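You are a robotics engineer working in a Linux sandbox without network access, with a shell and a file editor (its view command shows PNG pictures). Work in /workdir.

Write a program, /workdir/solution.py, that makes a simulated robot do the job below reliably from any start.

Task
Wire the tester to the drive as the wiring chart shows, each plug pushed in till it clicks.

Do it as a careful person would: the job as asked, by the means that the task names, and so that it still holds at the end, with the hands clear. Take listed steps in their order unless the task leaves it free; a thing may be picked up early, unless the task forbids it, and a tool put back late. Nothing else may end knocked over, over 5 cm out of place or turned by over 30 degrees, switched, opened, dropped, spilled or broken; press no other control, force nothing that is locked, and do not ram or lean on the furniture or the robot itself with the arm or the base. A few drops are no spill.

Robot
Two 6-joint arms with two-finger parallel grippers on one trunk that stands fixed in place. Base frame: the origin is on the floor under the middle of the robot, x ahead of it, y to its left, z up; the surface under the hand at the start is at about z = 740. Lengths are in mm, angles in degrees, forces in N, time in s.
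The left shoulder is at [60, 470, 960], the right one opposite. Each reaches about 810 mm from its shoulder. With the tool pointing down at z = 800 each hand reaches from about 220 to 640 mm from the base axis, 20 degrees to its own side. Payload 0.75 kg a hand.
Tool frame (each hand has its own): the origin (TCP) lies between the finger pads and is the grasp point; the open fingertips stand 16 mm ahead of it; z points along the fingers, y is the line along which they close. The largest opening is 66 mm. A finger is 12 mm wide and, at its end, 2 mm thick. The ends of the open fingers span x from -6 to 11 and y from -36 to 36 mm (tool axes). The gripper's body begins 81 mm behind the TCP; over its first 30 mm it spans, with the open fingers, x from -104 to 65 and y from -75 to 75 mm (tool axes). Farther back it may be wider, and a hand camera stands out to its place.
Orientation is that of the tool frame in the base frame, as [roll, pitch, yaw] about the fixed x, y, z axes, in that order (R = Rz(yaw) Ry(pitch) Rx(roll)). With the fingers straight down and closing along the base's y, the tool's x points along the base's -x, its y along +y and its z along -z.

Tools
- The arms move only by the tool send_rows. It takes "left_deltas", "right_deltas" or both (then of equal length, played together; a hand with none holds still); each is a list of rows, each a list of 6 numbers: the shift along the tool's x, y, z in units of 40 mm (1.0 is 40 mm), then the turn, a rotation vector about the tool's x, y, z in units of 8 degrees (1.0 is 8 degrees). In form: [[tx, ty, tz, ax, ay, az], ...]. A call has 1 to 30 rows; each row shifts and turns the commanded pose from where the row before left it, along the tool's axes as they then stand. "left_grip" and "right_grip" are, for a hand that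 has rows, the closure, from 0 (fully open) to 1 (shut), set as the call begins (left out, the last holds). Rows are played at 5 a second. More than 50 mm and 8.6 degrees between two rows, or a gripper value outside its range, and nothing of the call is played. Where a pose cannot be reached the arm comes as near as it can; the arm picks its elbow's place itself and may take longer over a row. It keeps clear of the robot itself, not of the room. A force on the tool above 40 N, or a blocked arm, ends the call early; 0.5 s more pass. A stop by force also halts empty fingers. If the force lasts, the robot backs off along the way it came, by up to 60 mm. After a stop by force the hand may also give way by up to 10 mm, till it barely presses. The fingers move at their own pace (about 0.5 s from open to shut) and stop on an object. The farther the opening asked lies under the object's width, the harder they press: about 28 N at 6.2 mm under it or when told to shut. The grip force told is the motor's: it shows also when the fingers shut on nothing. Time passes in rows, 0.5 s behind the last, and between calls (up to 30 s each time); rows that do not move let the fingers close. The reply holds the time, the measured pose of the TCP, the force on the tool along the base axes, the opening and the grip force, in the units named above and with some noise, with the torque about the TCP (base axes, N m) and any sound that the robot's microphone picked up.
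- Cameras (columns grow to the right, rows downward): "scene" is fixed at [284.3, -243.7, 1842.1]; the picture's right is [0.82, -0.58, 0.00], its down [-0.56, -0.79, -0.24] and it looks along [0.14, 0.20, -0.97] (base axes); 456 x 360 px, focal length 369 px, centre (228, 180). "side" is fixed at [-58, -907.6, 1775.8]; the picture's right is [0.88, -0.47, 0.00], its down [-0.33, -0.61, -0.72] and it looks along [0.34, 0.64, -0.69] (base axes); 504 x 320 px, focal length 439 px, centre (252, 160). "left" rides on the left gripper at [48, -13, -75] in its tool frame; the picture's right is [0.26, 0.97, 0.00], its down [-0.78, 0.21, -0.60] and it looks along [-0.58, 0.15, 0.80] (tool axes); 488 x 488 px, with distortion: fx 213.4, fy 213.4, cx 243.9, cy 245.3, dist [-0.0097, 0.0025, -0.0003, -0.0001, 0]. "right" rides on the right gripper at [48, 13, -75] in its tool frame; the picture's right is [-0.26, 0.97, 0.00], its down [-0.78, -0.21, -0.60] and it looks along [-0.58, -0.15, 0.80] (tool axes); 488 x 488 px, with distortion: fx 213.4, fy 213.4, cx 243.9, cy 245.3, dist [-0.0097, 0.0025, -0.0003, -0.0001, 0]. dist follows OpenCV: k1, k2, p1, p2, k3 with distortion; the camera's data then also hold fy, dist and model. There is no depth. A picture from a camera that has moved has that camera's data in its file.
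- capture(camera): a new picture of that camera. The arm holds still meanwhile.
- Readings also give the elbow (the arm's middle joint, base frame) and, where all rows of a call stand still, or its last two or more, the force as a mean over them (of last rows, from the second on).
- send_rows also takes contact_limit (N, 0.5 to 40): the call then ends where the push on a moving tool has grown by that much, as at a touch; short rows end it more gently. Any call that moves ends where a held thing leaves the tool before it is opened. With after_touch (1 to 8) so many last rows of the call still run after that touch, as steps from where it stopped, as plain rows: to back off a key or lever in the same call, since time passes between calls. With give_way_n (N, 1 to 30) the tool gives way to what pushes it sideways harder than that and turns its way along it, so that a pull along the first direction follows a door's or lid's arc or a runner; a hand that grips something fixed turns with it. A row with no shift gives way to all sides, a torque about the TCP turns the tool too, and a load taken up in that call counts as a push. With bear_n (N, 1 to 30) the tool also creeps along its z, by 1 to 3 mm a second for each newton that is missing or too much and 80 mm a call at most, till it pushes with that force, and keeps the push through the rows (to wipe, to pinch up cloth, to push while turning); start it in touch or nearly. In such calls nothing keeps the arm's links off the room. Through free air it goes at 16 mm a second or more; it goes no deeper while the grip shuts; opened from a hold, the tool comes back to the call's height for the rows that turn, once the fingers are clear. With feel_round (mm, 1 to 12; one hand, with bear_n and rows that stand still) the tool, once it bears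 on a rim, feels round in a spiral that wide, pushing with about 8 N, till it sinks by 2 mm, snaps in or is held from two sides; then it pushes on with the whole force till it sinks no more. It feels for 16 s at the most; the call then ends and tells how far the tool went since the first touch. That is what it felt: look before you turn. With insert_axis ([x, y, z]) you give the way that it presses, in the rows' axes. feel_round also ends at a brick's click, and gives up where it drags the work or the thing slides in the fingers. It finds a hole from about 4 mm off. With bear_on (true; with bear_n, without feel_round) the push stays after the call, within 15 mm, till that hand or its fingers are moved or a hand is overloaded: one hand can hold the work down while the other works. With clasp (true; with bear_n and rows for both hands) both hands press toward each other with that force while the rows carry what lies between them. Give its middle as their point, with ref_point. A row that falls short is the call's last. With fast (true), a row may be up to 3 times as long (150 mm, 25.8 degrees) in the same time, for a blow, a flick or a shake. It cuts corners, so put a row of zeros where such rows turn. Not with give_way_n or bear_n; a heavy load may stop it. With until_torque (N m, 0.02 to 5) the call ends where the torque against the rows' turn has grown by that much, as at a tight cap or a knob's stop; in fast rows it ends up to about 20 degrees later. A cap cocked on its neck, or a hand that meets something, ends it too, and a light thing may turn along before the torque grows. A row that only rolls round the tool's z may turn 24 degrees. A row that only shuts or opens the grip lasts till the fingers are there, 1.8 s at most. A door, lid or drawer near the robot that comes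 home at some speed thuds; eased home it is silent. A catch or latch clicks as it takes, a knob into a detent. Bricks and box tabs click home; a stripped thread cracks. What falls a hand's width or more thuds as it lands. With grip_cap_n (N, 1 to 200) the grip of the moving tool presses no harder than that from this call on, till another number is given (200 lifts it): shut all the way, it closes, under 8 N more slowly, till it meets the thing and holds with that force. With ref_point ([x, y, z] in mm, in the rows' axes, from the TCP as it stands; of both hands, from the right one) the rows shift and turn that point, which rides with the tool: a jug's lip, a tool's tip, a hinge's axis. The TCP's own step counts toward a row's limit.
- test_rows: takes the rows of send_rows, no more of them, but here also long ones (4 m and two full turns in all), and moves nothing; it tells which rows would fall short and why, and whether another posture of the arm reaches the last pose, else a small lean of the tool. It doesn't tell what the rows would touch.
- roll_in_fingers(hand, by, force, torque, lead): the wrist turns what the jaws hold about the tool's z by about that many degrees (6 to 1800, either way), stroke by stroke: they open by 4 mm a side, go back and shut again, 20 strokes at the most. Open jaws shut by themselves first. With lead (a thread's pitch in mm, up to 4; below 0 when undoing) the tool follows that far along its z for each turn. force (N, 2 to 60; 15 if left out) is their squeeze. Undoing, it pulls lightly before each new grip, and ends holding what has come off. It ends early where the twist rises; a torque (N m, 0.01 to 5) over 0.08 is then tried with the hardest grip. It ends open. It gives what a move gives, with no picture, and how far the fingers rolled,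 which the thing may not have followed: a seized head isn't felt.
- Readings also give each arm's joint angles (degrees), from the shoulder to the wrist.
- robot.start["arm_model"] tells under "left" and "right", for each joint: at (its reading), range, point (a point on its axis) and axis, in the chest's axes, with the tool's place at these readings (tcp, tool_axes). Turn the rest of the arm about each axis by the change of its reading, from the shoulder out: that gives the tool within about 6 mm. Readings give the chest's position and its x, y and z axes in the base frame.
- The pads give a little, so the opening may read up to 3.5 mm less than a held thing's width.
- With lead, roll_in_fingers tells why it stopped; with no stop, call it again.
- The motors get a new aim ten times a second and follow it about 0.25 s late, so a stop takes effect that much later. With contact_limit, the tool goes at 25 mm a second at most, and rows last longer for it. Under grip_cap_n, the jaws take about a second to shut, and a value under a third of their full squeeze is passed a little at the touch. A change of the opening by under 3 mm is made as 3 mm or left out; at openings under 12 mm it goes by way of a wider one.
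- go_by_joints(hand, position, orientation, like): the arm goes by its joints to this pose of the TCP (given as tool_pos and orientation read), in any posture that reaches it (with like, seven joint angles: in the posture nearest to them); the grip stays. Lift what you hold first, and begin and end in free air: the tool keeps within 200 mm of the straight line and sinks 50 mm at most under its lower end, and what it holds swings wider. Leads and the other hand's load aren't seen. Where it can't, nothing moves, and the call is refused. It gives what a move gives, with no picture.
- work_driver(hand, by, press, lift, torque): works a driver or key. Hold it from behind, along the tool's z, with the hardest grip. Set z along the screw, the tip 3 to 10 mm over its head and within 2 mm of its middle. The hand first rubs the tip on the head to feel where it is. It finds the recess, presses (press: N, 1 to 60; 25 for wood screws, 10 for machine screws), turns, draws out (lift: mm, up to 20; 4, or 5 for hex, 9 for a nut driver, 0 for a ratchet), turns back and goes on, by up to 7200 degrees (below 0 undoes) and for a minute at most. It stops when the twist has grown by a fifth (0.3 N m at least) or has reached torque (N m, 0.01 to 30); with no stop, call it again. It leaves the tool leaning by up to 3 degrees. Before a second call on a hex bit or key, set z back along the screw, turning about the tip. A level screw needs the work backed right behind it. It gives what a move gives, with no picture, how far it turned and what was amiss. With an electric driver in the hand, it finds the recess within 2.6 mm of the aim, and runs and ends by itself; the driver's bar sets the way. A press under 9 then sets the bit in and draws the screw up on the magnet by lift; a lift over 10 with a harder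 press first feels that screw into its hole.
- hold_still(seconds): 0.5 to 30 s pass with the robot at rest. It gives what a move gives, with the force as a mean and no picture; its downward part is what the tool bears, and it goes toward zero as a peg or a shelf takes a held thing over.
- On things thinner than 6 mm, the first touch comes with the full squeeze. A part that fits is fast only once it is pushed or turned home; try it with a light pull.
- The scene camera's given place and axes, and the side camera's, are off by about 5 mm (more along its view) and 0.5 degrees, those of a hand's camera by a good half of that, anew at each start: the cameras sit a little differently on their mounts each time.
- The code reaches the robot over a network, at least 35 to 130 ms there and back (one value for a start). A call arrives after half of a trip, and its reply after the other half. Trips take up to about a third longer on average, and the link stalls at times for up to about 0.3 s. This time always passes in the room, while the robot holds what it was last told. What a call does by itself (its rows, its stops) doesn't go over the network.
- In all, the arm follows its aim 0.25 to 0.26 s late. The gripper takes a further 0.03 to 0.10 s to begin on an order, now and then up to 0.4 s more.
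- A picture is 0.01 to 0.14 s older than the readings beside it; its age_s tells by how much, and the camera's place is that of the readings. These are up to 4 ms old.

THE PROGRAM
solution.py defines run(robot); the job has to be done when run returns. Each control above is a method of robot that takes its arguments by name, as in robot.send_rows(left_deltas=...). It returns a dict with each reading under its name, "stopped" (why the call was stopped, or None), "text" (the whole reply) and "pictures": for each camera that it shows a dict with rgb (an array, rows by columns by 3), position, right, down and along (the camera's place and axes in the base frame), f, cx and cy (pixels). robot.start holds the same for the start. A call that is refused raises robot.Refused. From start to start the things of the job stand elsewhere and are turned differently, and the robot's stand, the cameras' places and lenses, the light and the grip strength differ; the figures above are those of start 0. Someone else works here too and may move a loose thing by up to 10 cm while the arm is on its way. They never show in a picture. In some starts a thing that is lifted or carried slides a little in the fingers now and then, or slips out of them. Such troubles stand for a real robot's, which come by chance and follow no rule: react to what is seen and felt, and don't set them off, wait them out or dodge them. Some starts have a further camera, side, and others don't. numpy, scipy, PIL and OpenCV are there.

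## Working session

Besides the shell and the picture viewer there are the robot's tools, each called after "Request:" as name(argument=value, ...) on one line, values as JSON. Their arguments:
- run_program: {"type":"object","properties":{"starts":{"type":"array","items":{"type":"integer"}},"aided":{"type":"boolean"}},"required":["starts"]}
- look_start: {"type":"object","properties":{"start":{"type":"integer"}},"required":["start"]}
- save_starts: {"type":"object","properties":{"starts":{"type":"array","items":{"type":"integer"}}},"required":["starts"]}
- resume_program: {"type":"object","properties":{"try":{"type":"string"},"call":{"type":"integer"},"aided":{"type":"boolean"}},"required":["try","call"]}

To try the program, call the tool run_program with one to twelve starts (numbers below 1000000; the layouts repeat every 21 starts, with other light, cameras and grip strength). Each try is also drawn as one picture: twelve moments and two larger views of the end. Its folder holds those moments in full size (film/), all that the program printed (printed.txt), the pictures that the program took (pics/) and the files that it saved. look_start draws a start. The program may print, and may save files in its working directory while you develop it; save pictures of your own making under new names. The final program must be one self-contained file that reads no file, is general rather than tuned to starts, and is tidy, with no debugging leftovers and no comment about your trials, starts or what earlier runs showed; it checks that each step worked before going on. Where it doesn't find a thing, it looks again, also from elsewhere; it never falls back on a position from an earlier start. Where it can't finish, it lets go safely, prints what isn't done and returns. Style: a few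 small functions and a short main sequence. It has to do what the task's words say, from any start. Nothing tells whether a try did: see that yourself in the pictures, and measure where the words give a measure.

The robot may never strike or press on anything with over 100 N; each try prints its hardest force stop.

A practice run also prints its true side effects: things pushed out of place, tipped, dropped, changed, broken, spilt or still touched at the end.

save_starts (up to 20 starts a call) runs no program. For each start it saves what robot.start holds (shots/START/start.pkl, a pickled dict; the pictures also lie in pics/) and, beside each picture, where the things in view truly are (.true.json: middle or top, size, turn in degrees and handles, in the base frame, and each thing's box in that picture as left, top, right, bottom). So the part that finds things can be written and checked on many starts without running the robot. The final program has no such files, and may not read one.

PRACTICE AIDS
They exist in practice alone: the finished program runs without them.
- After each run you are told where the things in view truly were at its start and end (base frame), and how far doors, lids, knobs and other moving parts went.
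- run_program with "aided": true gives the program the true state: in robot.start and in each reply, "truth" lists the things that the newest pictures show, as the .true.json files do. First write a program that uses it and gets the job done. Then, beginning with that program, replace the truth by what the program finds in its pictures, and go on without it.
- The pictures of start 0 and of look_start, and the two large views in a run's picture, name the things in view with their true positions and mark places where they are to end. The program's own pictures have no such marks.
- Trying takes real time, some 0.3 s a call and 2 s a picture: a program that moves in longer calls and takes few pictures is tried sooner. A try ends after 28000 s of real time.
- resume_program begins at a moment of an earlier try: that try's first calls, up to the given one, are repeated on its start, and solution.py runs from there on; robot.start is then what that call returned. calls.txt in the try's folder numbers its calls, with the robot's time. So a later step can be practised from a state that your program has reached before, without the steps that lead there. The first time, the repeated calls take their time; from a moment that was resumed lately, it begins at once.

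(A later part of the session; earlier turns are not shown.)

```bash
cd /workdir && sed -n 800,1230p solution.py
```

```text
BODY = [((-22, -77, -102), (22, 77, -73)), ((-118, -40, -130), (-60, 40, -95)), ((22, -35, -100), (65, 35, -73))]

Way = collections.namedtuple('Way', 'cost arm tilt roll bite to_plugs')
# A job without a seating only moves the plug to a better place; without a taking, it is drawn there by its lead.
Job = collections.namedtuple('Job', 'cost plug socket taking seating')


@functools.cache
def hand_points():
    """Points on the outside of the gripper, in the tool frame."""
    z = np.arange(16, -75, -6)
    front, back, _, outer = (np.interp(z, FINGER[:, 0], column) for column in FINGER.T[1:])
    fingers = [np.c_[x, side * (OPENING / 2 + outer), z] for x in np.linspace(front, back, 4) for side in (-1, 1)]
    body = [list(itertools.product(*np.linspace(low, high, 9).T[:2], (low[2], high[2]))) for low, high in BODY]
    return np.vstack(fingers + body)


def is_lying(thing, bench):
    return thing[2, 3] < bench.table + SOCKET_HEIGHT - 15


def grip_pose(thing, bench, tilt, roll, radius=LYING):
    """The tool's pose round a plug or a lead, with the fingertips as deep as the table would let them."""
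    lean, side = np.radians([tilt, abs(roll) * is_lying(thing, bench)])
    depth = ((radius - (radius + 2.5) * np.sin(side)) / np.cos(side) - 9 * np.sin(lean)) / np.cos(lean)
    return thing @ hand_pose((0, 0, 0), 0, tilt, roll) @ frame((0, 0, min(depth, 6.0) - 16))


def in_fingers(plug):
    """A plug's pose in the tool frame once the fingers have centred it."""
    return frame(plug[:3, 3] * [1, 0, 1], turn([0, np.degrees(np.arctan2(-plug[2, 0], plug[0, 0])), 0]))


def bite_of(hold):
    """How far the middle of the pads' end reaches past the axis of what they hold."""
    return -place(np.linalg.inv(hold), (4, 0, 16))[2]


def nearness_cost(gap, wary=5.0):
    return np.where(gap > 1.5, (wary / np.maximum(gap, 1.5)) ** 2, np.inf)


def posture_cost(arm, pose):
    """Grows as the arm, at this pose, nears a joint's limit, a singular posture or the robot's trunk."""
    yaw = np.degrees(np.arctan2(-pose[0, 1], pose[1, 1]))
    joints = arm.joints_for(pose, arm.zero + [0, 0, 0, 0, -30, arm.sign * yaw])
    if joints is None or joints[4] < 0:
        return np.inf
    as_read, jacobian = arm.forward(joints)
    margin = min((joints - arm.limits[:, 0]).min(), (arm.limits[:, 1] - joints).min())
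    ease = np.linalg.svd(jacobian / np.c_[[np.radians(300)] * 3 + [1] * 3], compute_uv=False)[-1]
    if margin < 1 or ease < 0.07:
        return np.inf
    x, _, z = place(as_read, hand_points()).T
    to_trunk = (x - TRUNK_X - np.where(z < TABLE_Z + 50, 5, -7)).min()
    return 2 / margin + (0.14 / ease) ** 2 + nearness_cost(to_trunk, 5) + 2 * np.clip(1.5 - to_trunk / 20, 0, 1)


def ways(arm, bench, thing, retreat, radius=LYING):
    """The ways in which an arm can hold a thing at this pose and move by retreat clear of the housings."""
    for tilt, roll in LEANS:
        pose = grip_pose(thing, bench, tilt, roll, radius)
        bite = bite_of(in_fingers(np.linalg.inv(pose) @ thing))
        if bite < radius / 5:
            continue
        to_housings, to_plugs = bench.gaps(np.vstack([place(pose, hand_points()) + shift for shift in retreat]))
        cost = nearness_cost(to_housings) + ((tilt - 13) / 25) ** 2
        if cost < np.inf:
            cost += posture_cost(arm, pose)
        if cost < np.inf:
            yield Way(cost, arm, tilt, roll, bite, to_plugs)


def side_of(plug):
    """The level direction across a plug that points into the open."""
    return plug[:3, 1] * np.sign(plug[:2, 1] @ [MIDDLE_X - plug[0, 3], 20 * np.sign(plug[1, 3] - MIRROR_Y)])


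def approach(plug):
    """From where, relative to its grip, the hand comes down to look at a plug from the side."""
    return [frame(65 * side_of(plug) + height * UP) for height in (150, 70)]


def taking_ways(arms, bench, thing, socket, visits, radius=LYING):
    """The ways to take a thing up and to shift the hand as in visits. After failures their costs vary at random."""
    found = []
    for way in (way for arm in arms for way in ways(arm, bench, thing, np.outer(range(0, 70, 12), UP), radius)):
        pose = grip_pose(thing, bench, way.tilt, way.roll, radius)
        reach = sum(posture_cost(way.arm, visit @ pose) for visit in visits)
        luck = bench.dice.uniform(0, min(2 * bench.misses[socket], 6))
        found.append(way._replace(cost=way.cost + (way.roll / 15) ** 2 + 0.3 * reach + luck))
    return [way for way in found if way.cost < np.inf]


@functools.cache
def seating_ways(arm, bench, socket):
    pose = bench.sockets[socket]
    found = ways(arm, bench, plug_at(pose, -SEATED), [0, -20 * pose[:3, 0]])
    return [way._replace(cost=way.cost + (way.roll / 28) ** 2) for way in found]


def cost_of(way, occupied):
    return way.cost + nearness_cost(way.to_plugs[occupied]).sum()


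def possible_jobs(plug, socket, takings, bench, occupied):
    """The ways to get a plug on toward a socket while those other sockets are occupied."""
    occupied = occupied & (np.arange(len(occupied)) != socket)
    arms = dict.fromkeys(way.arm for way in takings)
    seatings = [(cost_of(way, occupied), way) for arm in arms for way in seating_ways(arm, bench, socket)]
    later = 5 + min([cost for cost, _ in seatings] + [5])
    jobs = [Job(0 if bench.failures_at(plug) % 4 == 3 else 25, plug, socket, None, None)] * int(is_lying(plug, bench))
    for taking in takings:
        cost = cost_of(taking, occupied)
        jobs.append(Job(cost + later, plug, socket, taking, None))
        jobs += [Job(cost + more, plug, socket, taking, way) for more, way in seatings
                 if way.arm is taking.arm and way.tilt == taking.tilt and taking.bite > 2.4]
    return sorted((job for job in jobs if job.cost < np.inf), key=lambda job: job.cost)


def covers(bench, socket, plug):
    """From 0 to 1: how likely the lead from a socket is to come to lie on a loose plug."""
    ahead, inward = (bench.sockets[socket] - plug)[:2, 3] * [1, 1 if socket < 5 else -1]
    return np.interp(inward, [-50, -10, 200, 300], [0, 1, 1, 0]) * np.interp(ahead, [140, 200], [1, 0])


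def next_job(arms, bench, pictures):
    """Of the plugs in view, the job that is easy and stands least in the way of the others, or None."""
    pairs = [(plug, socket) for socket, plug in bench.stuck.items()]
    for lead in range(len(bench.colours)):
        sockets = bench.open_sockets(lead)
        plugs = loose_plugs(pictures, lead, bench) if len(sockets) else []
        pairs += zip(plugs, sockets) if len(plugs) == len(sockets) else []
    bench.loose = [plug for plug, _ in pairs]
    tasks = [(plug, socket, taking_ways(arms, bench, plug, socket, approach(plug)), bench) for plug, socket in pairs]

    def from_sockets(plug):
        return min(np.linalg.norm((plug - socket)[:3, 3]) for socket in bench.sockets)

    def burden(job):
        occupied = bench.occupied()
        occupied[job.socket] = job.seating is not None
        others = [jobs[0].cost if (jobs := possible_jobs(*task, occupied)) else 25
                  for task in tasks if task[1] != job.socket]
        covered = [covers(bench, job.socket, plug) for plug, socket in pairs
                   if job.seating and bench.leads[socket] != bench.leads[job.socket] and is_lying(plug, bench)]
        return (sum(others) + 1.1 * job.cost + 1.5 * sum(covered) + from_sockets(job.plug) / 80
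                + 2 * bench.misses[job.socket] - 4 * (job.socket == bench.put_by))

    candidates = []
    for task in tasks:
        jobs = possible_jobs(*task, bench.occupied())
        candidates += jobs[:1] + [job for job in jobs if job.seating is None and from_sockets(job.plug) < 100][:1]
    return min(candidates, key=burden, default=None)


# ---------------------------------------------------------------- handling

CARRY = 85.0      # how high the hand is over the table when it carries a plug
AIMS = [(0, 0), (0, 1.5), (0, -1.5), (0, 3), (0, -3), (2, 0), (-2, 0)]  # left and up of the socket's middle
MOST_LAG = 6.3    # a joint that lags further counts as blocked


def holds_plug(arm):
    return 12.0 < arm.width < 15.2


def lower(arm, goal, bearable):
    """Lower the hand step by step. Returns False where something holds it up with more than the bearable force."""
    height = 16
    for _ in range(8):
        step = max(height - 5, 0)
        moved = arm.move(raised(goal, step), rest=2)
        height = (arm.pose() - goal)[2, 3]
        if not moved or (height > step + 3 and arm.force[2] > bearable):
            break
        if step == 0 and height < 3:
            return height < 0.8 or arm.move(goal, rest=2, grip=18)
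    return False


def lower_and_shut(arm, pose, aside):
    """Lower the open fingers to a pose, a little aside of it if something stops them, and shut them."""
    bearable = max(arm.force[2], 3) + 5.5
    for shift in (0, 3, -3):
        goal = frame(shift * aside) @ pose
        if lower(arm, goal, bearable):
            return arm.grip(0)
        arm.move(raised(goal, 16))
    return False


def draw_back(arm, socket):
    """Draw the plug straight back from a socket. Returns whether it came."""
    start = arm.pose()
    arm.move(frame(-25 * socket[:3, 0]) @ start, step=6)
    return (start - arm.pose())[:3, 3] @ socket[:3, 0] > 16


def take(job, bench):
    """Look at the plug from the side and from close above, and grip it. Returns its pose in the tool frame, or None."""
    arm, plug, lead, patches = job.taking.arm, job.plug, bench.leads[job.socket], []

    def above(height):
        return raised(grip_pose(plug, bench, job.taking.tilt, job.taking.roll), height)

    def sighted(spread, least, *goals):
        nonlocal plug
        if not arm.move(*goals, rest=3, grip=OPENING):
            return False
        patches.append(Patch(arm.look(), plug[:3, 3], lead, bench.colours))
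        plug = fit_plug(patches, plug, spread)
        return patches[-1].shows(plug, least)

    rise, pitch = (0.3, 0.3) if is_black(bench.colours[lead]) else (1, 2)  # a black plug's outline runs into its shadow
    if not (sighted([5, 5, 0, 0, 0, 8], 0.6, *[shift @ above(0) for shift in approach(plug)])
            and sighted([3, 3, rise, 0, pitch, 5], 0.35, above(66), above(24))
            and lower_and_shut(arm, above(0), side_of(plug))):
        return None
    if 15.2 < arm.width < 20:  # a lead beside the plug is caught too: grip above it
        arm.grip(OPENING)
        arm.move(raised(arm.pose(), 3.5), rest=2)
        arm.grip(0)
    hold = in_fingers(np.linalg.inv(arm.pose()) @ plug)
    free = holds_plug(arm) and (is_lying(plug, bench) or draw_back(arm, bench.sockets[job.socket]))
    return hold if free else None


def carry(arm, bench, goal):
    """Lift the plug, bring it clear of the robot and the panels, and then over the tool pose goal."""
    start, height = arm.pose(), bench.table + CARRY
    x, y, _ = 0.85 * start[:3, 3] + 0.15 * goal[:3, 3]
    clear = frame((np.clip(x, TRUNK_X + 100, bench.sockets[2][0, 3] - 90), y, height), start[:3, :3])
    lifted, over = (raised(pose, height - pose[2, 3]) for pose in (start, goal))
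    return arm.move(lifted, clear, over, step=22) and holds_plug(arm)


def push_home(arm, hold, aim):
    """Push harder and harder while the tip follows the socket's line, till it clicks; then take the load off.

    Returns whether the tip got into the socket.
    """
    command, axis, arm.clicked = arm.joints + arm.trail * FRICTION, aim[:3, 0], False
    for force in range(4, 25, 2):
        tip = place(arm.pose() @ hold, (TIP, 0, 0))
        depth = (tip - aim[:3, 3]) @ axis
        astray, entered = tip - aim[:3, 3] - depth * axis, depth > 2.5
        joints = arm.joints_for(plug_at(frame(tip, aim[:3, :3]), -0.5) @ np.linalg.inv(hold), arm.joints)
        missed = np.linalg.norm(astray) > 4 or (force > 8 and not entered) or depth > SEATED + 2
        if arm.clicked or missed or joints is None:
            break
        strain = arm.strain(tip, force * axis - 2 * astray * entered)
        sideways = arm.strain(tip, np.cross(UP, axis))
        strain -= sideways * (strain[0] - np.clip(strain[0], -MOST_LAG, MOST_LAG)) / sideways[0]
        before, command = command, joints + arm.trail * FRICTION + strain
        done = arm.send([before, command], 3)
        if not done:
            return entered
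    arm.send(np.linspace(command, arm.joints, 4), 2)
    arm.trail = np.zeros(6)
    return entered


def sight_hold(picture, hold, socket, bench):
    """The held plug's pose in the tool frame as a picture shows it, and whether it sits well enough to be pushed."""
    tool, lead = picture.arm.pose(), bench.leads[socket]
    patch = Patch(picture, place(tool, hold[:3, 3]), lead, bench.colours)
    plug, pivoted = (fit_plug([patch], tool @ hold, [2, 0.5, 0.5, 0, pitch, 0.3]) for pitch in (1, 8))
    rise = -rotvec((tool @ hold)[:3, :3].T @ pivoted[:3, :3])[1]
    # On a black plug the gloss hides the outline that would tell the rise.
    level = is_black(bench.colours[lead]) or abs(rise - 2) < 7.5 + 2 * bench.misses[socket]
    seen = np.linalg.inv(tool) @ plug
    return seen, level and bite_of(seen) > 1 and patch.match(plug) > 0.5


def seat(job, bench, hold):
    """Line the plug up with its socket by sight and push it home; after a miss, try beside that place.

    Returns whether it clicked, and the plug's pose in the tool frame; None for that where it can't be carried off.
    """
    arm, socket = job.taking.arm, bench.sockets[job.socket]

    def before(aim, gap):
        return plug_at(aim, gap) @ np.linalg.inv(hold)

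    roll = frame(rotation=turn([job.seating.roll, 0, 0]))
    past_finger = frame((0, -7 * arm.sign, 0))  # from there the camera sees the socket between the fingers
    arrived = carry(arm, bench, before(socket @ roll, 50))
    for aside in AIMS:
        if not (arrived and arm.move(before(socket @ roll, 30) @ past_finger, rest=3) and holds_plug(arm)):
            break
        picture = arm.look()
        hold, sound = sight_hold(picture, hold, job.socket, bench)
        mouth = sight_socket(picture, socket[:3, 3], socket[:3, 0], 0.4)
        if not sound:
            break
        aim = frame(socket[:3, 3] if mouth is None else mouth, socket[:3, :3]) @ frame((0, *aside)) @ roll
        for gap in (16, 9, 4, 1, -2):
            arm.move(before(aim, gap), rest=2)
        entered = push_home(arm, hold, aim)
        if arm.clicked:
            return True, None
        if not (holds_plug(arm) and draw_back(arm, socket)):
            return False, None
        if entered:  # it jams: it sits askew in the fingers and needs a new grip
            break
    return False, hold


def put_down(job, bench, hold):
    """Lay the plug on a free spot before its socket."""
    arm, socket = job.taking.arm, bench.sockets[job.socket]
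    outward = turn((45 if job.socket < 5 else -45) * UP)
    spots = [socket @ frame((-back, aside, LYING + 1.5 - SOCKET_HEIGHT), outward)
             for back in (130, 170, 210) for aside in (-60, 0, 60)]

    def cost(spot):
        crowding = sum(50 / (np.linalg.norm((spot - plug)[:3, 3]) + 5) for plug in bench.loose + bench.failures)
        return posture_cost(arm, spot @ np.linalg.inv(hold)) + crowding

    goal = min(spots, key=cost) @ np.linalg.inv(hold)
    return carry(arm, bench, goal) and arm.move(goal, step=15, rest=2)


def let_go(arm):
    """Open the fingers a little, draw the hand up and back, and park it."""
    arm.grip(OPENING)
    clear = arm.pose() @ frame((0, 0, -25))
    arm.move(clear, raised(clear, 60), step=15) or arm.move(raised(arm.pose(), 85), step=15)
    arm.move(frame((np.clip(MIDDLE_X - arm.pose()[0, 3], -30, 60), 0, 70)) @ arm.pose(), rest=0)
    park(arm)


def lead_behind(job, picture, bench):
    """Poses, turned either way, along a plug's lead where a picture shows no other lead beside it."""
    lead = bench.leads[job.socket]
    patch = Patch(picture, job.plug[:3, 3], lead, bench.colours)
    plug = fit_plug([patch], job.plug, [4, 4, 0, 0, 0, 8])
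    shares = [colour_share(picture.rgb, picture.clear() > 0, colour) for colour in bench.colours]
    spots = follow_lead(picture, shares.pop(lead), plug, 40) if patch.shows(plug, 0.5) else []
    return [spot @ frame(rotation=turn(angle * UP)) for spot in spots[2:] for angle in (0, 180)
            if len(spots) > 5 and is_bare(picture, spot, np.max(shares, 0))]


def draw_by_lead(job, arms, bench, pictures):
    """Take hold of the lead behind a plug that can't be gripped where it lies, and draw it into the open."""
    def pull(spot):
        return frame(55 * unit((spot - job.plug)[:3, 3]) + (np.clip(MIDDLE_X + 10 - spot[0, 3], -60, 120), 0, 35))

    def cost(way, spot):
        return cost_of(way, bench.occupied()) + np.linalg.norm((spot - job.plug)[:3, 3]) / 60 + 4 / way.bite

    options = [(way, spot) for spot in max((lead_behind(job, picture, bench) for picture in pictures), key=len)
               for way in taking_ways(arms, bench, spot, job.socket, [frame(150 * UP), pull(spot)], LEAD_RADIUS)
               if cost(way, spot) < np.inf]
    if not options:
        return False
    way, spot = min(options, key=lambda option: cost(*option))
    arm, pose = way.arm, grip_pose(spot, bench, way.tilt, way.roll, LEAD_RADIUS)
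    goal = pull(spot) @ pose
    drawn = (arm.move(raised(pose, 150), raised(pose, 24), grip=OPENING) and lower_and_shut(arm, pose, spot[:3, 1])
             and 1.5 < arm.width < 6 and arm.move(raised(pose, 35), goal, raised(goal, -27), step=12))
    let_go(arm)
    return drawn


def do_job(job, arms, bench, pictures):
    """Returns whether the job went as planned."""
    bench.put_by = None
    if job.taking is None:
        return draw_by_lead(job, arms, bench, pictures)
    arm, hold, seated = job.taking.arm, take(job, bench), False
    if hold is not None and job.seating is not None and bite_of(hold) > 1.2:
        seated, hold = seat(job, bench, hold)
        bench.clicked[job.socket] = bench.filled[job.socket] = seated
        bench.least.pop(job.socket, None)
    if hold is not None and holds_plug(arm) and put_down(job, bench, hold):
        bench.put_by = job.socket
    let_go(arm)
    return seated if job.seating else bench.put_by is not None


# ---------------------------------------------------------------- main sequence

def run(robot):
    arms = [Arm(robot, 'left'), Arm(robot, 'right')]
    bench = survey(arms)
    if bench is None:
        print("Not done: the sockets or the wiring chart couldn't be made out, so no plug is in.")
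        return
    for shift in ELSEWHERE * 10:
        for arm in arms:
            check_sockets(arm, bench)
        if bench.filled.all():
            break
        pictures = [picture for arm in arms for picture in tour(arm, mirrored(arm, TOP_VIEWS, shift))]
        job = next_job(arms, bench, pictures)
        if job is None:
            bench.idle += 1
        elif not do_job(job, arms, bench, pictures):
            bench.failures.append(job.plug)
            bench.misses[job.socket] += 1
    for socket in np.flatnonzero(~bench.filled):
        print(f"Not done: socket {socket % 5 + 1} from the left on the {('tester', 'drive')[socket // 5]} has no plug.")
```

Request:
run_program(starts=[224,225,226,227,228,229,230,231,232,233,234,235], aided=false)

```text
start 224: the program ran to its end; ended at 1205 s after 637 calls; force stops 0; side effects: none; picture: runs/040_start224/film.png
truly, at the start (base frame, mm): black lead middle [284.0, -9.0, 743.0]; black plug middle [242.0, 295.0, 747.0], turned -171.0 degrees; black plug middle [327.0, -314.0, 747.0], turned -172.0 degrees; purple lead middle [442.0, -250.0, 743.0]; purple plug middle [463.0, 57.0, 747.0], turned 177.0 degrees; purple plug middle [421.0, -556.0, 747.0], turned -4.0 degrees; orange lead middle [407.0, -139.0, 743.0]; orange plug middle [413.0, 168.0, 747.0], turned 179.0 degrees; orange plug middle [401.0, -446.0, 747.0], turned -2.0 degrees; yellow lead middle [511.0, -39.0, 743.0]; yellow plug middle [512.0, 269.0, 747.0], turned -180.0 degrees; yellow plug middle [511.0, -346.0, 747.0], turned 0.0 degrees; green lead middle [488.0, -143.0, 743.0]; green plug middle [480.0, 164.0, 747.0], turned -178.0 degrees; green plug middle [496.0, -451.0, 747.0], turned 1.0 degrees
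truly, at the end (base frame, mm): black lead middle [376.0, -97.0, 759.0]; black plug middle [527.0, 20.0, 785.0], turned -88.0 degrees; black plug middle [527.0, -236.0, 785.0], turned -91.0 degrees; purple lead middle [393.0, -158.0, 759.0]; purple plug middle [527.0, -64.0, 785.0], turned 87.0 degrees; purple plug middle [527.0, -320.0, 785.0], turned 112.0 degrees; orange lead middle [411.0, -102.0, 760.0]; orange plug middle [526.0, 103.0, 786.0], turned 127.0 degrees; orange plug middle [527.0, -278.0, 785.0], turned 83.0 degrees; yellow lead middle [447.0, -177.0, 756.0]; yellow plug middle [527.0, -22.0, 785.0], turned 92.0 degrees; yellow plug middle [527.0, -403.0, 785.0], turned 86.0 degrees; green lead middle [456.0, -161.0, 755.0]; green plug middle [527.0, 62.0, 785.0], turned -80.0 degrees; green plug middle [527.0, -363.0, 785.0], turned 96.0 degrees

start 225: the program ran to its end; ended at 1336 s after 730 calls; force stops 0; side effects: none; picture: runs/040_start225/film.png
truly, at the start (base frame, mm): black lead middle [295.0, -16.0, 743.0]; black plug middle [312.0, 290.0, 747.0], turned 177.0 degrees; black plug middle [277.0, -322.0, 747.0], turned -179.0 degrees; purple lead middle [273.0, -28.0, 744.0]; purple plug middle [240.0, 271.0, 747.0], turned -171.0 degrees; purple plug middle [322.0, -325.0, 747.0], turned -7.0 degrees; orange lead middle [427.0, -23.0, 744.0]; orange plug middle [462.0, 281.0, 747.0], turned 173.0 degrees; orange plug middle [366.0, -322.0, 747.0], turned -10.0 degrees; yellow lead middle [407.0, -79.0, 743.0]; yellow plug middle [412.0, 226.0, 747.0], turned 179.0 degrees; yellow plug middle [402.0, -384.0, 747.0], turned -2.0 degrees; green lead middle [469.0, -154.0, 743.0]; green plug middle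 [467.0, 153.0, 747.0], turned -179.0 degrees; green plug middle [471.0, -462.0, 747.0], turned 0.0 degrees
truly, at the end (base frame, mm): black lead middle [334.0, -45.0, 759.0]; black plug middle [477.0, 70.0, 785.0], turned 89.0 degrees; black plug middle [477.0, -186.0, 786.0], turned -83.0 degrees; purple lead middle [349.0, -95.0, 759.0]; purple plug middle [477.0, -14.0, 785.0], turned -92.0 degrees; purple plug middle [477.0, -270.0, 785.0], turned 120.0 degrees; orange lead middle [389.0, -52.0, 756.0]; orange plug middle [477.0, 153.0, 785.0], turned -92.0 degrees; orange plug middle [477.0, -228.0, 785.0], turned 76.0 degrees; yellow lead middle [394.0, -114.0, 761.0]; yellow plug middle [477.0, 28.0, 785.0], turned -92.0 degrees; yellow plug middle [477.0, -354.0, 785.0], turned -90.0 degrees; green lead middle [384.0, -113.0, 757.0]; green plug middle [477.0, 112.0, 785.0], turned 93.0 degrees; green plug middle [477.0, -312.0, 785.0], turned 86.0 degrees

start 226: the program ran to its end; ended at 1603 s after 837 calls; force stops 0; side effects: none; picture: runs/040_start226/film.png
truly, at the start (base frame, mm): black lead middle [298.0, 28.0, 744.0]; black plug middle [380.0, 316.0, 747.0], turned -10.0 degrees; black plug middle [181.0, -239.0, 748.0], turned 175.0 degrees; purple lead middle [278.0, -69.0, 743.0]; purple plug middle [283.0, 238.0, 747.0], turned 180.0 degrees; purple plug middle [274.0, -377.0, 747.0], turned -3.0 degrees; orange lead middle [339.0, -165.0, 744.0]; orange plug middle [255.0, 127.0, 748.0], turned -65.0 degrees; orange plug middle [367.0, -470.0, 747.0], turned 3.0 degrees; yellow lead middle [401.0, -97.0, 743.0]; yellow plug middle [395.0, 210.0, 747.0], turned -179.0 degrees; yellow plug middle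 [406.0, -405.0, 747.0], turned 1.0 degrees; green lead middle [472.0, -156.0, 743.0]; green plug middle [466.0, 151.0, 747.0], turned -178.0 degrees; green plug middle [479.0, -463.0, 747.0], turned 1.0 degrees; wiring chart middle [775.0, -47.0, 913.0], turned -92.0 degrees
truly, at the end (base frame, mm): black lead middle [378.0, -41.0, 773.0]; black plug middle [477.0, 70.0, 785.0], turned -60.0 degrees; black plug middle [477.0, -186.0, 784.0], turned -92.0 degrees; purple lead middle [342.0, -110.0, 756.0]; purple plug middle [477.0, -14.0, 785.0], turned -88.0 degrees; purple plug middle [477.0, -270.0, 785.0], turned 63.0 degrees; orange lead middle [361.0, -57.0, 760.0]; orange plug middle [478.0, 154.0, 785.0], turned -90.0 degrees; orange plug middle [477.0, -228.0, 785.0], turned 90.0 degrees; yellow lead middle [388.0, -128.0, 756.0]; yellow plug middle [477.0, 28.0, 785.0], turned 133.0 degrees; yellow plug middle [477.0, -354.0, 785.0], turned -99.0 degrees; green lead middle [397.0, -104.0, 753.0]; green plug middle [477.0, 112.0, 785.0], turned 89.0 degrees; green plug middle [477.0, -312.0, 785.0], turned 90.0 degrees

start 227: the program ran to its end; ended at 1308 s after 691 calls; force stops 0; side effects: none; picture: runs/040_start227/film.png
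truly, at the start (base frame, mm): black lead middle [280.0, -160.0, 743.0]; black plug middle [319.0, 139.0, 747.0], turned -177.0 degrees; black plug middle [252.0, -463.0, 747.0], turned 180.0 degrees; purple lead middle [325.0, -58.0, 744.0]; purple plug middle [319.0, 238.0, 747.0], turned 170.0 degrees; purple plug middle [292.0, -348.0, 747.0], turned -22.0 degrees; orange lead middle [459.0, -244.0, 743.0]; orange plug middle [403.0, 58.0, 747.0], turned -169.0 degrees; orange plug middle [515.0, -547.0, 747.0], turned 10.0 degrees; yellow lead middle [364.0, -108.0, 743.0]; yellow plug middle [354.0, 199.0, 747.0], turned -178.0 degrees; yellow plug middle [373.0, -415.0, 747.0], turned 1.0 degrees; green lead middle [485.0, -89.0, 743.0]; green plug middle [472.0, 219.0, 747.0], turned -177.0 degrees; green plug middle [498.0, -396.0, 747.0], turned 1.0 degrees
truly, at the end (base frame, mm): black lead middle [377.0, -92.0, 759.0]; black plug middle [527.0, 20.0, 784.0], turned -82.0 degrees; black plug middle [527.0, -236.0, 785.0], turned -93.0 degrees; purple lead middle [381.0, -173.0, 759.0]; purple plug middle [527.0, -64.0, 785.0], turned -91.0 degrees; purple plug middle [527.0, -320.0, 785.0], turned -88.0 degrees; orange lead middle [450.0, -128.0, 758.0]; orange plug middle [527.0, 104.0, 785.0], turned -89.0 degrees; orange plug middle [527.0, -278.0, 785.0], turned -84.0 degrees; yellow lead middle [412.0, -200.0, 758.0]; yellow plug middle [527.0, -22.0, 785.0], turned -93.0 degrees; yellow plug middle [527.0, -404.0, 785.0], turned -17.0 degrees; green lead middle [440.0, -137.0, 756.0]; green plug middle [527.0, 62.0, 785.0], turned 95.0 degrees; green plug middle [527.0, -362.0, 785.0], turned 89.0 degrees

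start 228: the program ran to its end; ended at 1230 s after 647 calls; force stops 0; side effects: none; picture: runs/040_start228/film.png
truly, at the start (base frame, mm): black lead middle [235.0, -83.0, 744.0]; black plug middle [203.0, 219.0, 747.0], turned -177.0 degrees; black plug middle [243.0, -378.0, 748.0], turned -117.0 degrees; purple lead middle [268.0, -135.0, 743.0]; purple plug middle [279.0, 167.0, 747.0], turned -9.0 degrees; purple plug middle [196.0, -423.0, 747.0], turned -34.0 degrees; orange lead middle [405.0, -50.0, 743.0]; orange plug middle [459.0, 251.0, 747.0], turned 171.0 degrees; orange plug middle [351.0, -350.0, 747.0], turned -177.0 degrees; yellow lead middle [384.0, -74.0, 744.0]; yellow plug middle [360.0, 232.0, 747.0], turned -176.0 degrees; yellow plug middle [403.0, -381.0, 747.0], turned -1.0 degrees; green lead middle [461.0, -148.0, 743.0]; green plug middle [482.0, 157.0, 747.0], turned 168.0 degrees; green plug middle [470.0, -455.0, 747.0], turned 1.0 degrees
truly, at the end (base frame, mm): black lead middle [325.0, -110.0, 758.0]; black plug middle [477.0, 20.0, 785.0], turned -72.0 degrees; black plug middle [477.0, -236.0, 784.0], turned -97.0 degrees; purple lead middle [336.0, -158.0, 759.0]; purple plug middle [477.0, -63.0, 785.0], turned -90.0 degrees; purple plug middle [477.0, -320.0, 786.0], turned -87.0 degrees; orange lead middle [404.0, -83.0, 777.0]; orange plug middle [476.0, 103.0, 786.0], turned 126.0 degrees; orange plug middle [477.0, -278.0, 785.0], turned 77.0 degrees; yellow lead middle [372.0, -177.0, 756.0]; yellow plug middle [477.0, -22.0, 785.0], turned -88.0 degrees; yellow plug middle [477.0, -403.0, 785.0], turned 87.0 degrees; green lead middle [412.0, -159.0, 754.0]; green plug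 middle [477.0, 62.0, 785.0], turned 90.0 degrees; green plug middle [477.0, -362.0, 786.0], turned 86.0 degrees

start 229: the program ran to its end; ended at 1400 s after 753 calls; force stops 0; side effects: none; picture: runs/040_start229/film.png
truly, at the start (base frame, mm): black lead middle [205.0, 16.0, 743.0]; black plug middle [229.0, 323.0, 747.0], turned 176.0 degrees; black plug middle [181.0, -290.0, 747.0], turned 176.0 degrees; purple lead middle [288.0, -101.0, 743.0]; purple plug middle [273.0, 206.0, 747.0], turned -177.0 degrees; purple plug middle [303.0, -408.0, 747.0], turned 2.0 degrees; orange lead middle [338.0, -141.0, 743.0]; orange plug middle [333.0, 166.0, 747.0], turned -179.0 degrees; orange plug middle [343.0, -449.0, 747.0], turned 1.0 degrees; yellow lead middle [433.0, -9.0, 743.0]; yellow plug middle [471.0, 292.0, 747.0], turned 175.0 degrees; yellow plug middle [388.0, -306.0, 747.0], turned -1.0 degrees; green lead middle [432.0, -152.0, 744.0]; green plug middle [418.0, 155.0, 747.0], turned 2.0 degrees; green plug middle [447.0, -459.0, 747.0], turned -98.0 degrees
truly, at the end (base frame, mm): black lead middle [338.0, -29.0, 759.0]; black plug middle [477.0, 70.0, 785.0], turned -89.0 degrees; black plug middle [477.0, -186.0, 784.0], turned -100.0 degrees; purple lead middle [331.0, -121.0, 757.0]; purple plug middle [477.0, -14.0, 785.0], turned -91.0 degrees; purple plug middle [477.0, -270.0, 785.0], turned 95.0 degrees; orange lead middle [361.0, -53.0, 757.0]; orange plug middle [477.0, 154.0, 785.0], turned -31.0 degrees; orange plug middle [477.0, -228.0, 786.0], turned -61.0 degrees; yellow lead middle [389.0, -133.0, 759.0]; yellow plug middle [477.0, 28.0, 785.0], turned -52.0 degrees; yellow plug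 middle [477.0, -354.0, 785.0], turned -81.0 degrees; green lead middle [395.0, -120.0, 754.0]; green plug middle [477.0, 112.0, 785.0], turned 88.0 degrees; green plug middle [477.0, -312.0, 785.0], turned 90.0 degrees

start 230: the program ran to its end; ended at 1250 s after 639 calls; force stops 0; side effects: none; picture: runs/040_start230/film.png
truly, at the start (base frame, mm): black lead middle [224.0, -100.0, 743.0]; black plug middle [255.0, 205.0, 747.0], turned 175.0 degrees; black plug middle [192.0, -406.0, 747.0], turned 175.0 degrees; purple lead middle [308.0, -144.0, 743.0]; purple plug middle [302.0, 163.0, 747.0], turned -178.0 degrees; purple plug middle [314.0, -452.0, 747.0], turned 1.0 degrees; orange lead middle [359.0, -61.0, 743.0]; orange plug middle [349.0, 246.0, 747.0], turned -178.0 degrees; orange plug middle [370.0, -368.0, 747.0], turned 2.0 degrees; yellow lead middle [402.0, -112.0, 743.0]; yellow plug middle [401.0, 196.0, 747.0], turned -179.0 degrees; yellow plug middle [403.0, -419.0, 747.0], turned 0.0 degrees; green lead middle [469.0, -84.0, 743.0]; green plug middle [472.0, 224.0, 747.0], turned 180.0 degrees; green plug middle [465.0, -391.0, 747.0], turned -1.0 degrees; wiring chart middle [771.0, -50.0, 913.0], turned -88.0 degrees
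truly, at the end (base frame, mm): black lead middle [337.0, -81.0, 762.0]; black plug middle [477.0, 20.0, 785.0], turned -89.0 degrees; black plug middle [477.0, -236.0, 785.0], turned -89.0 degrees; purple lead middle [337.0, -163.0, 758.0]; purple plug middle [477.0, -64.0, 785.0], turned -95.0 degrees; purple plug middle [477.0, -320.0, 785.0], turned 90.0 degrees; orange lead middle [355.0, -83.0, 757.0]; orange plug middle [477.0, 104.0, 785.0], turned -98.0 degrees; orange plug middle [477.0, -278.0, 785.0], turned 77.0 degrees; yellow lead middle [387.0, -191.0, 756.0]; yellow plug middle [477.0, -22.0, 785.0], turned -94.0 degrees; yellow plug middle [477.0, -404.0, 784.0], turned 125.0 degrees; green lead middle [371.0, -147.0, 757.0]; green plug middle [477.0, 62.0, 785.0], turned 90.0 degrees; green plug middle [477.0, -362.0, 785.0], turned 92.0 degrees

start 231: the program ran to its end; ended at 1157 s after 605 calls; force stops 0; side effects: none; picture: runs/040_start231/film.png
truly, at the start (base frame, mm): black lead middle [236.0, 20.0, 743.0]; black plug middle [239.0, 327.0, 747.0], turned -180.0 degrees; black plug middle [233.0, -288.0, 747.0], turned 180.0 degrees; purple lead middle [356.0, -129.0, 743.0]; purple plug middle [363.0, 178.0, 747.0], turned 179.0 degrees; purple plug middle [350.0, -437.0, 747.0], turned -2.0 degrees; orange lead middle [398.0, -108.0, 743.0]; orange plug middle [398.0, 200.0, 747.0], turned -180.0 degrees; orange plug middle [398.0, -415.0, 747.0], turned 0.0 degrees; yellow lead middle [451.0, -27.0, 743.0]; yellow plug middle [461.0, 280.0, 747.0], turned 179.0 degrees; yellow plug middle [441.0, -334.0, 747.0], turned -2.0 degrees; green lead middle [480.0, -101.0, 743.0]; green plug middle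 [490.0, 207.0, 747.0], turned 179.0 degrees; green plug middle [470.0, -408.0, 747.0], turned -2.0 degrees
truly, at the end (base frame, mm): black lead middle [375.0, -7.0, 760.0]; black plug middle [527.0, 120.0, 786.0], turned -93.0 degrees; black plug middle [527.0, -136.0, 785.0], turned -95.0 degrees; purple lead middle [378.0, -74.0, 759.0]; purple plug middle [527.0, 36.0, 785.0], turned -94.0 degrees; purple plug middle [527.0, -220.0, 785.0], turned -90.0 degrees; orange lead middle [429.0, -15.0, 757.0]; orange plug middle [528.0, 204.0, 785.0], turned -89.0 degrees; orange plug middle [527.0, -178.0, 785.0], turned -79.0 degrees; yellow lead middle [407.0, -89.0, 760.0]; yellow plug middle [528.0, 78.0, 785.0], turned -88.0 degrees; yellow plug middle [527.0, -304.0, 785.0], turned 76.0 degrees; green lead middle [449.0, -77.0, 758.0]; green plug middle [527.0, 162.0, 785.0], turned -92.0 degrees; green plug middle [527.0, -262.0, 786.0], turned -73.0 degrees

start 232: the program ran to its end; ended at 1308 s after 700 calls; force stops 0; side effects: none; picture: runs/040_start232/film.png
truly, at the start (base frame, mm): black lead middle [225.0, -228.0, 743.0]; black plug middle [208.0, 79.0, 747.0], turned -176.0 degrees; black plug middle [242.0, -535.0, 747.0], turned -176.0 degrees; purple lead middle [339.0, -109.0, 743.0]; purple plug middle [366.0, 197.0, 747.0], turned 177.0 degrees; purple plug middle [316.0, -416.0, 747.0], turned -5.0 degrees; orange lead middle [373.0, -279.0, 744.0]; orange plug middle [470.0, 3.0, 752.0], turned 136.0 degrees; orange plug middle [355.0, -584.0, 747.0], turned 0.0 degrees; yellow lead middle [402.0, -249.0, 743.0]; yellow plug middle [410.0, 59.0, 747.0], turned 179.0 degrees; yellow plug middle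 [395.0, -556.0, 747.0], turned -2.0 degrees; green lead middle [471.0, -114.0, 743.0]; green plug middle [471.0, 193.0, 747.0], turned -179.0 degrees; green plug middle [471.0, -422.0, 747.0], turned -1.0 degrees
truly, at the end (base frame, mm): black lead middle [326.0, -165.0, 760.0]; black plug middle [477.0, -30.0, 786.0], turned 96.0 degrees; black plug middle [477.0, -286.0, 786.0], turned -83.0 degrees; purple lead middle [342.0, -200.0, 757.0]; purple plug middle [476.0, -113.0, 785.0], turned -92.0 degrees; purple plug middle [477.0, -370.0, 784.0], turned 123.0 degrees; orange lead middle [379.0, -174.0, 757.0]; orange plug middle [477.0, 54.0, 785.0], turned -90.0 degrees; orange plug middle [477.0, -328.0, 785.0], turned -86.0 degrees; yellow lead middle [382.0, -247.0, 756.0]; yellow plug middle [477.0, -72.0, 785.0], turned 92.0 degrees; yellow plug middle [477.0, -454.0, 785.0], turned 83.0 degrees; green lead middle [376.0, -183.0, 757.0]; green plug middle [477.0, 12.0, 785.0], turned -99.0 degrees; green plug middle [477.0, -412.0, 785.0], turned 90.0 degrees

start 233: the program ran to its end; ended at 1140 s after 608 calls; force stops 0; side effects: none; picture: runs/040_start233/film.png
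truly, at the start (base frame, mm): black lead middle [300.0, 140.0, 743.0]; black plug middle [311.0, 447.0, 747.0], turned 179.0 degrees; black plug middle [288.0, -168.0, 747.0], turned 178.0 degrees; purple lead middle [430.0, -90.0, 744.0]; purple plug middle [463.0, 214.0, 747.0], turned -176.0 degrees; purple plug middle [394.0, -395.0, 747.0], turned 1.0 degrees; orange lead middle [421.0, 3.0, 745.0]; orange plug middle [373.0, 303.0, 747.0], turned -176.0 degrees; orange plug middle [525.0, -284.0, 748.0], turned -76.0 degrees; yellow lead middle [433.0, 24.0, 743.0]; yellow plug middle [408.0, 329.0, 747.0], turned -174.0 degrees; yellow plug middle [458.0, -282.0, 747.0], turned 3.0 degrees; green lead middle [512.0, -63.0, 743.0]; green plug middle [517.0, 244.0, 747.0], turned 180.0 degrees; green plug middle [507.0, -371.0, 747.0], turned -2.0 degrees
truly, at the end (base frame, mm): black lead middle [390.0, 81.0, 759.0]; black plug middle [527.0, 170.0, 785.0], turned -84.0 degrees; black plug middle [527.0, -86.0, 785.0], turned -88.0 degrees; purple lead middle [427.0, -83.0, 760.0]; purple plug middle [527.0, 86.0, 785.0], turned -95.0 degrees; purple plug middle [527.0, -170.0, 785.0], turned -52.0 degrees; orange lead middle [435.0, 66.0, 754.0]; orange plug middle [527.0, 254.0, 785.0], turned 93.0 degrees; orange plug middle [527.0, -128.0, 784.0], turned 94.0 degrees; yellow lead middle [445.0, -23.0, 757.0]; yellow plug middle [527.0, 128.0, 785.0], turned -89.0 degrees; yellow plug middle [527.0, -254.0, 785.0], turned 95.0 degrees; green lead middle [438.0, -11.0, 758.0]; green plug middle [528.0, 212.0, 785.0], turned 90.0 degrees; green plug middle [527.0, -212.0, 785.0], turned 93.0 degrees

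start 234: the program ran to its end; ended at 1477 s after 755 calls; force stops 0; side effects: none; picture: runs/040_start234/film.png
truly, at the start (base frame, mm): black lead middle [275.0, -13.0, 743.0]; black plug middle [311.0, 292.0, 747.0], turned 174.0 degrees; black plug middle [238.0, -319.0, 747.0], turned 174.0 degrees; purple lead middle [376.0, -186.0, 744.0]; purple plug middle [328.0, 113.0, 747.0], turned 175.0 degrees; purple plug middle [435.0, -486.0, 747.0], turned 10.0 degrees; orange lead middle [345.0, -120.0, 743.0]; orange plug middle [389.0, 185.0, 747.0], turned 178.0 degrees; orange plug middle [296.0, -424.0, 747.0], turned -9.0 degrees; yellow lead middle [517.0, -160.0, 744.0]; yellow plug middle [430.0, 126.0, 748.0], turned -140.0 degrees; yellow plug middle [564.0, -462.0, 747.0], turned 15.0 degrees; green lead middle [475.0, -68.0, 743.0]; green plug middle [449.0, 237.0, 747.0], turned -174.0 degrees; green plug middle [503.0, -374.0, 747.0], turned 5.0 degrees
truly, at the end (base frame, mm): black lead middle [378.0, -40.0, 759.0]; black plug middle [527.0, 70.0, 785.0], turned -47.0 degrees; black plug middle [527.0, -186.0, 785.0], turned -88.0 degrees; purple lead middle [399.0, -158.0, 759.0]; purple plug middle [527.0, -14.0, 785.0], turned -90.0 degrees; purple plug middle [527.0, -270.0, 785.0], turned 87.0 degrees; orange lead middle [404.0, -55.0, 757.0]; orange plug middle [527.0, 154.0, 785.0], turned -72.0 degrees; orange plug middle [527.0, -228.0, 785.0], turned -89.0 degrees; yellow lead middle [415.0, -166.0, 758.0]; yellow plug middle [527.0, 28.0, 784.0], turned -11.0 degrees; yellow plug middle [527.0, -354.0, 785.0], turned -91.0 degrees; green lead middle [413.0, -104.0, 756.0]; green plug middle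 [527.0, 112.0, 785.0], turned -86.0 degrees; green plug middle [527.0, -312.0, 785.0], turned 87.0 degrees

start 235: the program ran to its end; ended at 1184 s after 602 calls; force stops 0; side effects: none; picture: runs/040_start235/film.png
truly, at the start (base frame, mm): black lead middle [247.0, -114.0, 743.0]; black plug middle [290.0, 190.0, 747.0], turned 173.0 degrees; black plug middle [203.0, -419.0, 747.0], turned 172.0 degrees; purple lead middle [314.0, -85.0, 743.0]; purple plug middle [334.0, 222.0, 747.0], turned 177.0 degrees; purple plug middle [294.0, -392.0, 747.0], turned -4.0 degrees; orange lead middle [328.0, -228.0, 743.0]; orange plug middle [343.0, 79.0, 747.0], turned 178.0 degrees; orange plug middle [312.0, -535.0, 747.0], turned -3.0 degrees; yellow lead middle [398.0, -190.0, 743.0]; yellow plug middle [390.0, 118.0, 747.0], turned -178.0 degrees; yellow plug middle [406.0, -497.0, 747.0], turned 1.0 degrees; green lead middle [470.0, -126.0, 743.0]; green plug middle [470.0, 182.0, 747.0], turned -180.0 degrees; green plug middle [469.0, -433.0, 747.0], turned -1.0 degrees
truly, at the end (base frame, mm): black lead middle [328.0, -138.0, 759.0]; black plug middle [477.0, -30.0, 785.0], turned -98.0 degrees; black plug middle [477.0, -286.0, 785.0], turned -90.0 degrees; purple lead middle [350.0, -202.0, 759.0]; purple plug middle [477.0, -114.0, 786.0], turned 102.0 degrees; purple plug middle [477.0, -370.0, 785.0], turned 120.0 degrees; orange lead middle [359.0, -140.0, 757.0]; orange plug middle [477.0, 54.0, 785.0], turned -102.0 degrees; orange plug middle [477.0, -328.0, 784.0], turned -135.0 degrees; yellow lead middle [369.0, -247.0, 757.0]; yellow plug middle [477.0, -72.0, 785.0], turned 89.0 degrees; yellow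 plug middle [477.0, -454.0, 785.0], turned 79.0 degrees; green lead middle [377.0, -203.0, 756.0]; green plug middle [477.0, 12.0, 785.0], turned 94.0 degrees; green plug middle [477.0, -412.0, 785.0], turned 92.0 degrees
```

```bash
cd /workdir; for d in runs/040_*; do echo "$d: $(wc -c < $d/printed.txt) $(head -c 300 $d/printed.txt)"; done; cmp solution.py old/final040.py && echo same; ls runs | sed 's/_.*//' | sort | uniq -c | tr '\n' ';'; echo; grep -l Traceback runs/*/printed.txt | tr '\n' ' '
```

```text
runs/040_start224: 0 
runs/040_start225: 0 
runs/040_start226: 0 
runs/040_start227: 0 
runs/040_start228: 0 
runs/040_start229: 0 
runs/040_start230: 0 
runs/040_start231: 0 
runs/040_start232: 0 
runs/040_start233: 0 
runs/040_start234: 0 
runs/040_start235: 0 
same
      1 003;      2 004;      1 005;      1 007;      1 008;      1 009;      2 010;      1 011;      1 012;      1 013;      1 014;      1 015;      1 016;     10 017;      2 018;      1 019;      1 020;      6 021;     10 022;     12 023;     12 024;      1 025;      1 026;      1 027;      1 028;     12 029;     12 030;     12 031;      1 032;      1 033;      1 034;      1 035;     12 036;     12 037;      1 038;      1 039;     12 040;
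runs/012_start1/printed.txt runs/013_start1/printed.txt 
```

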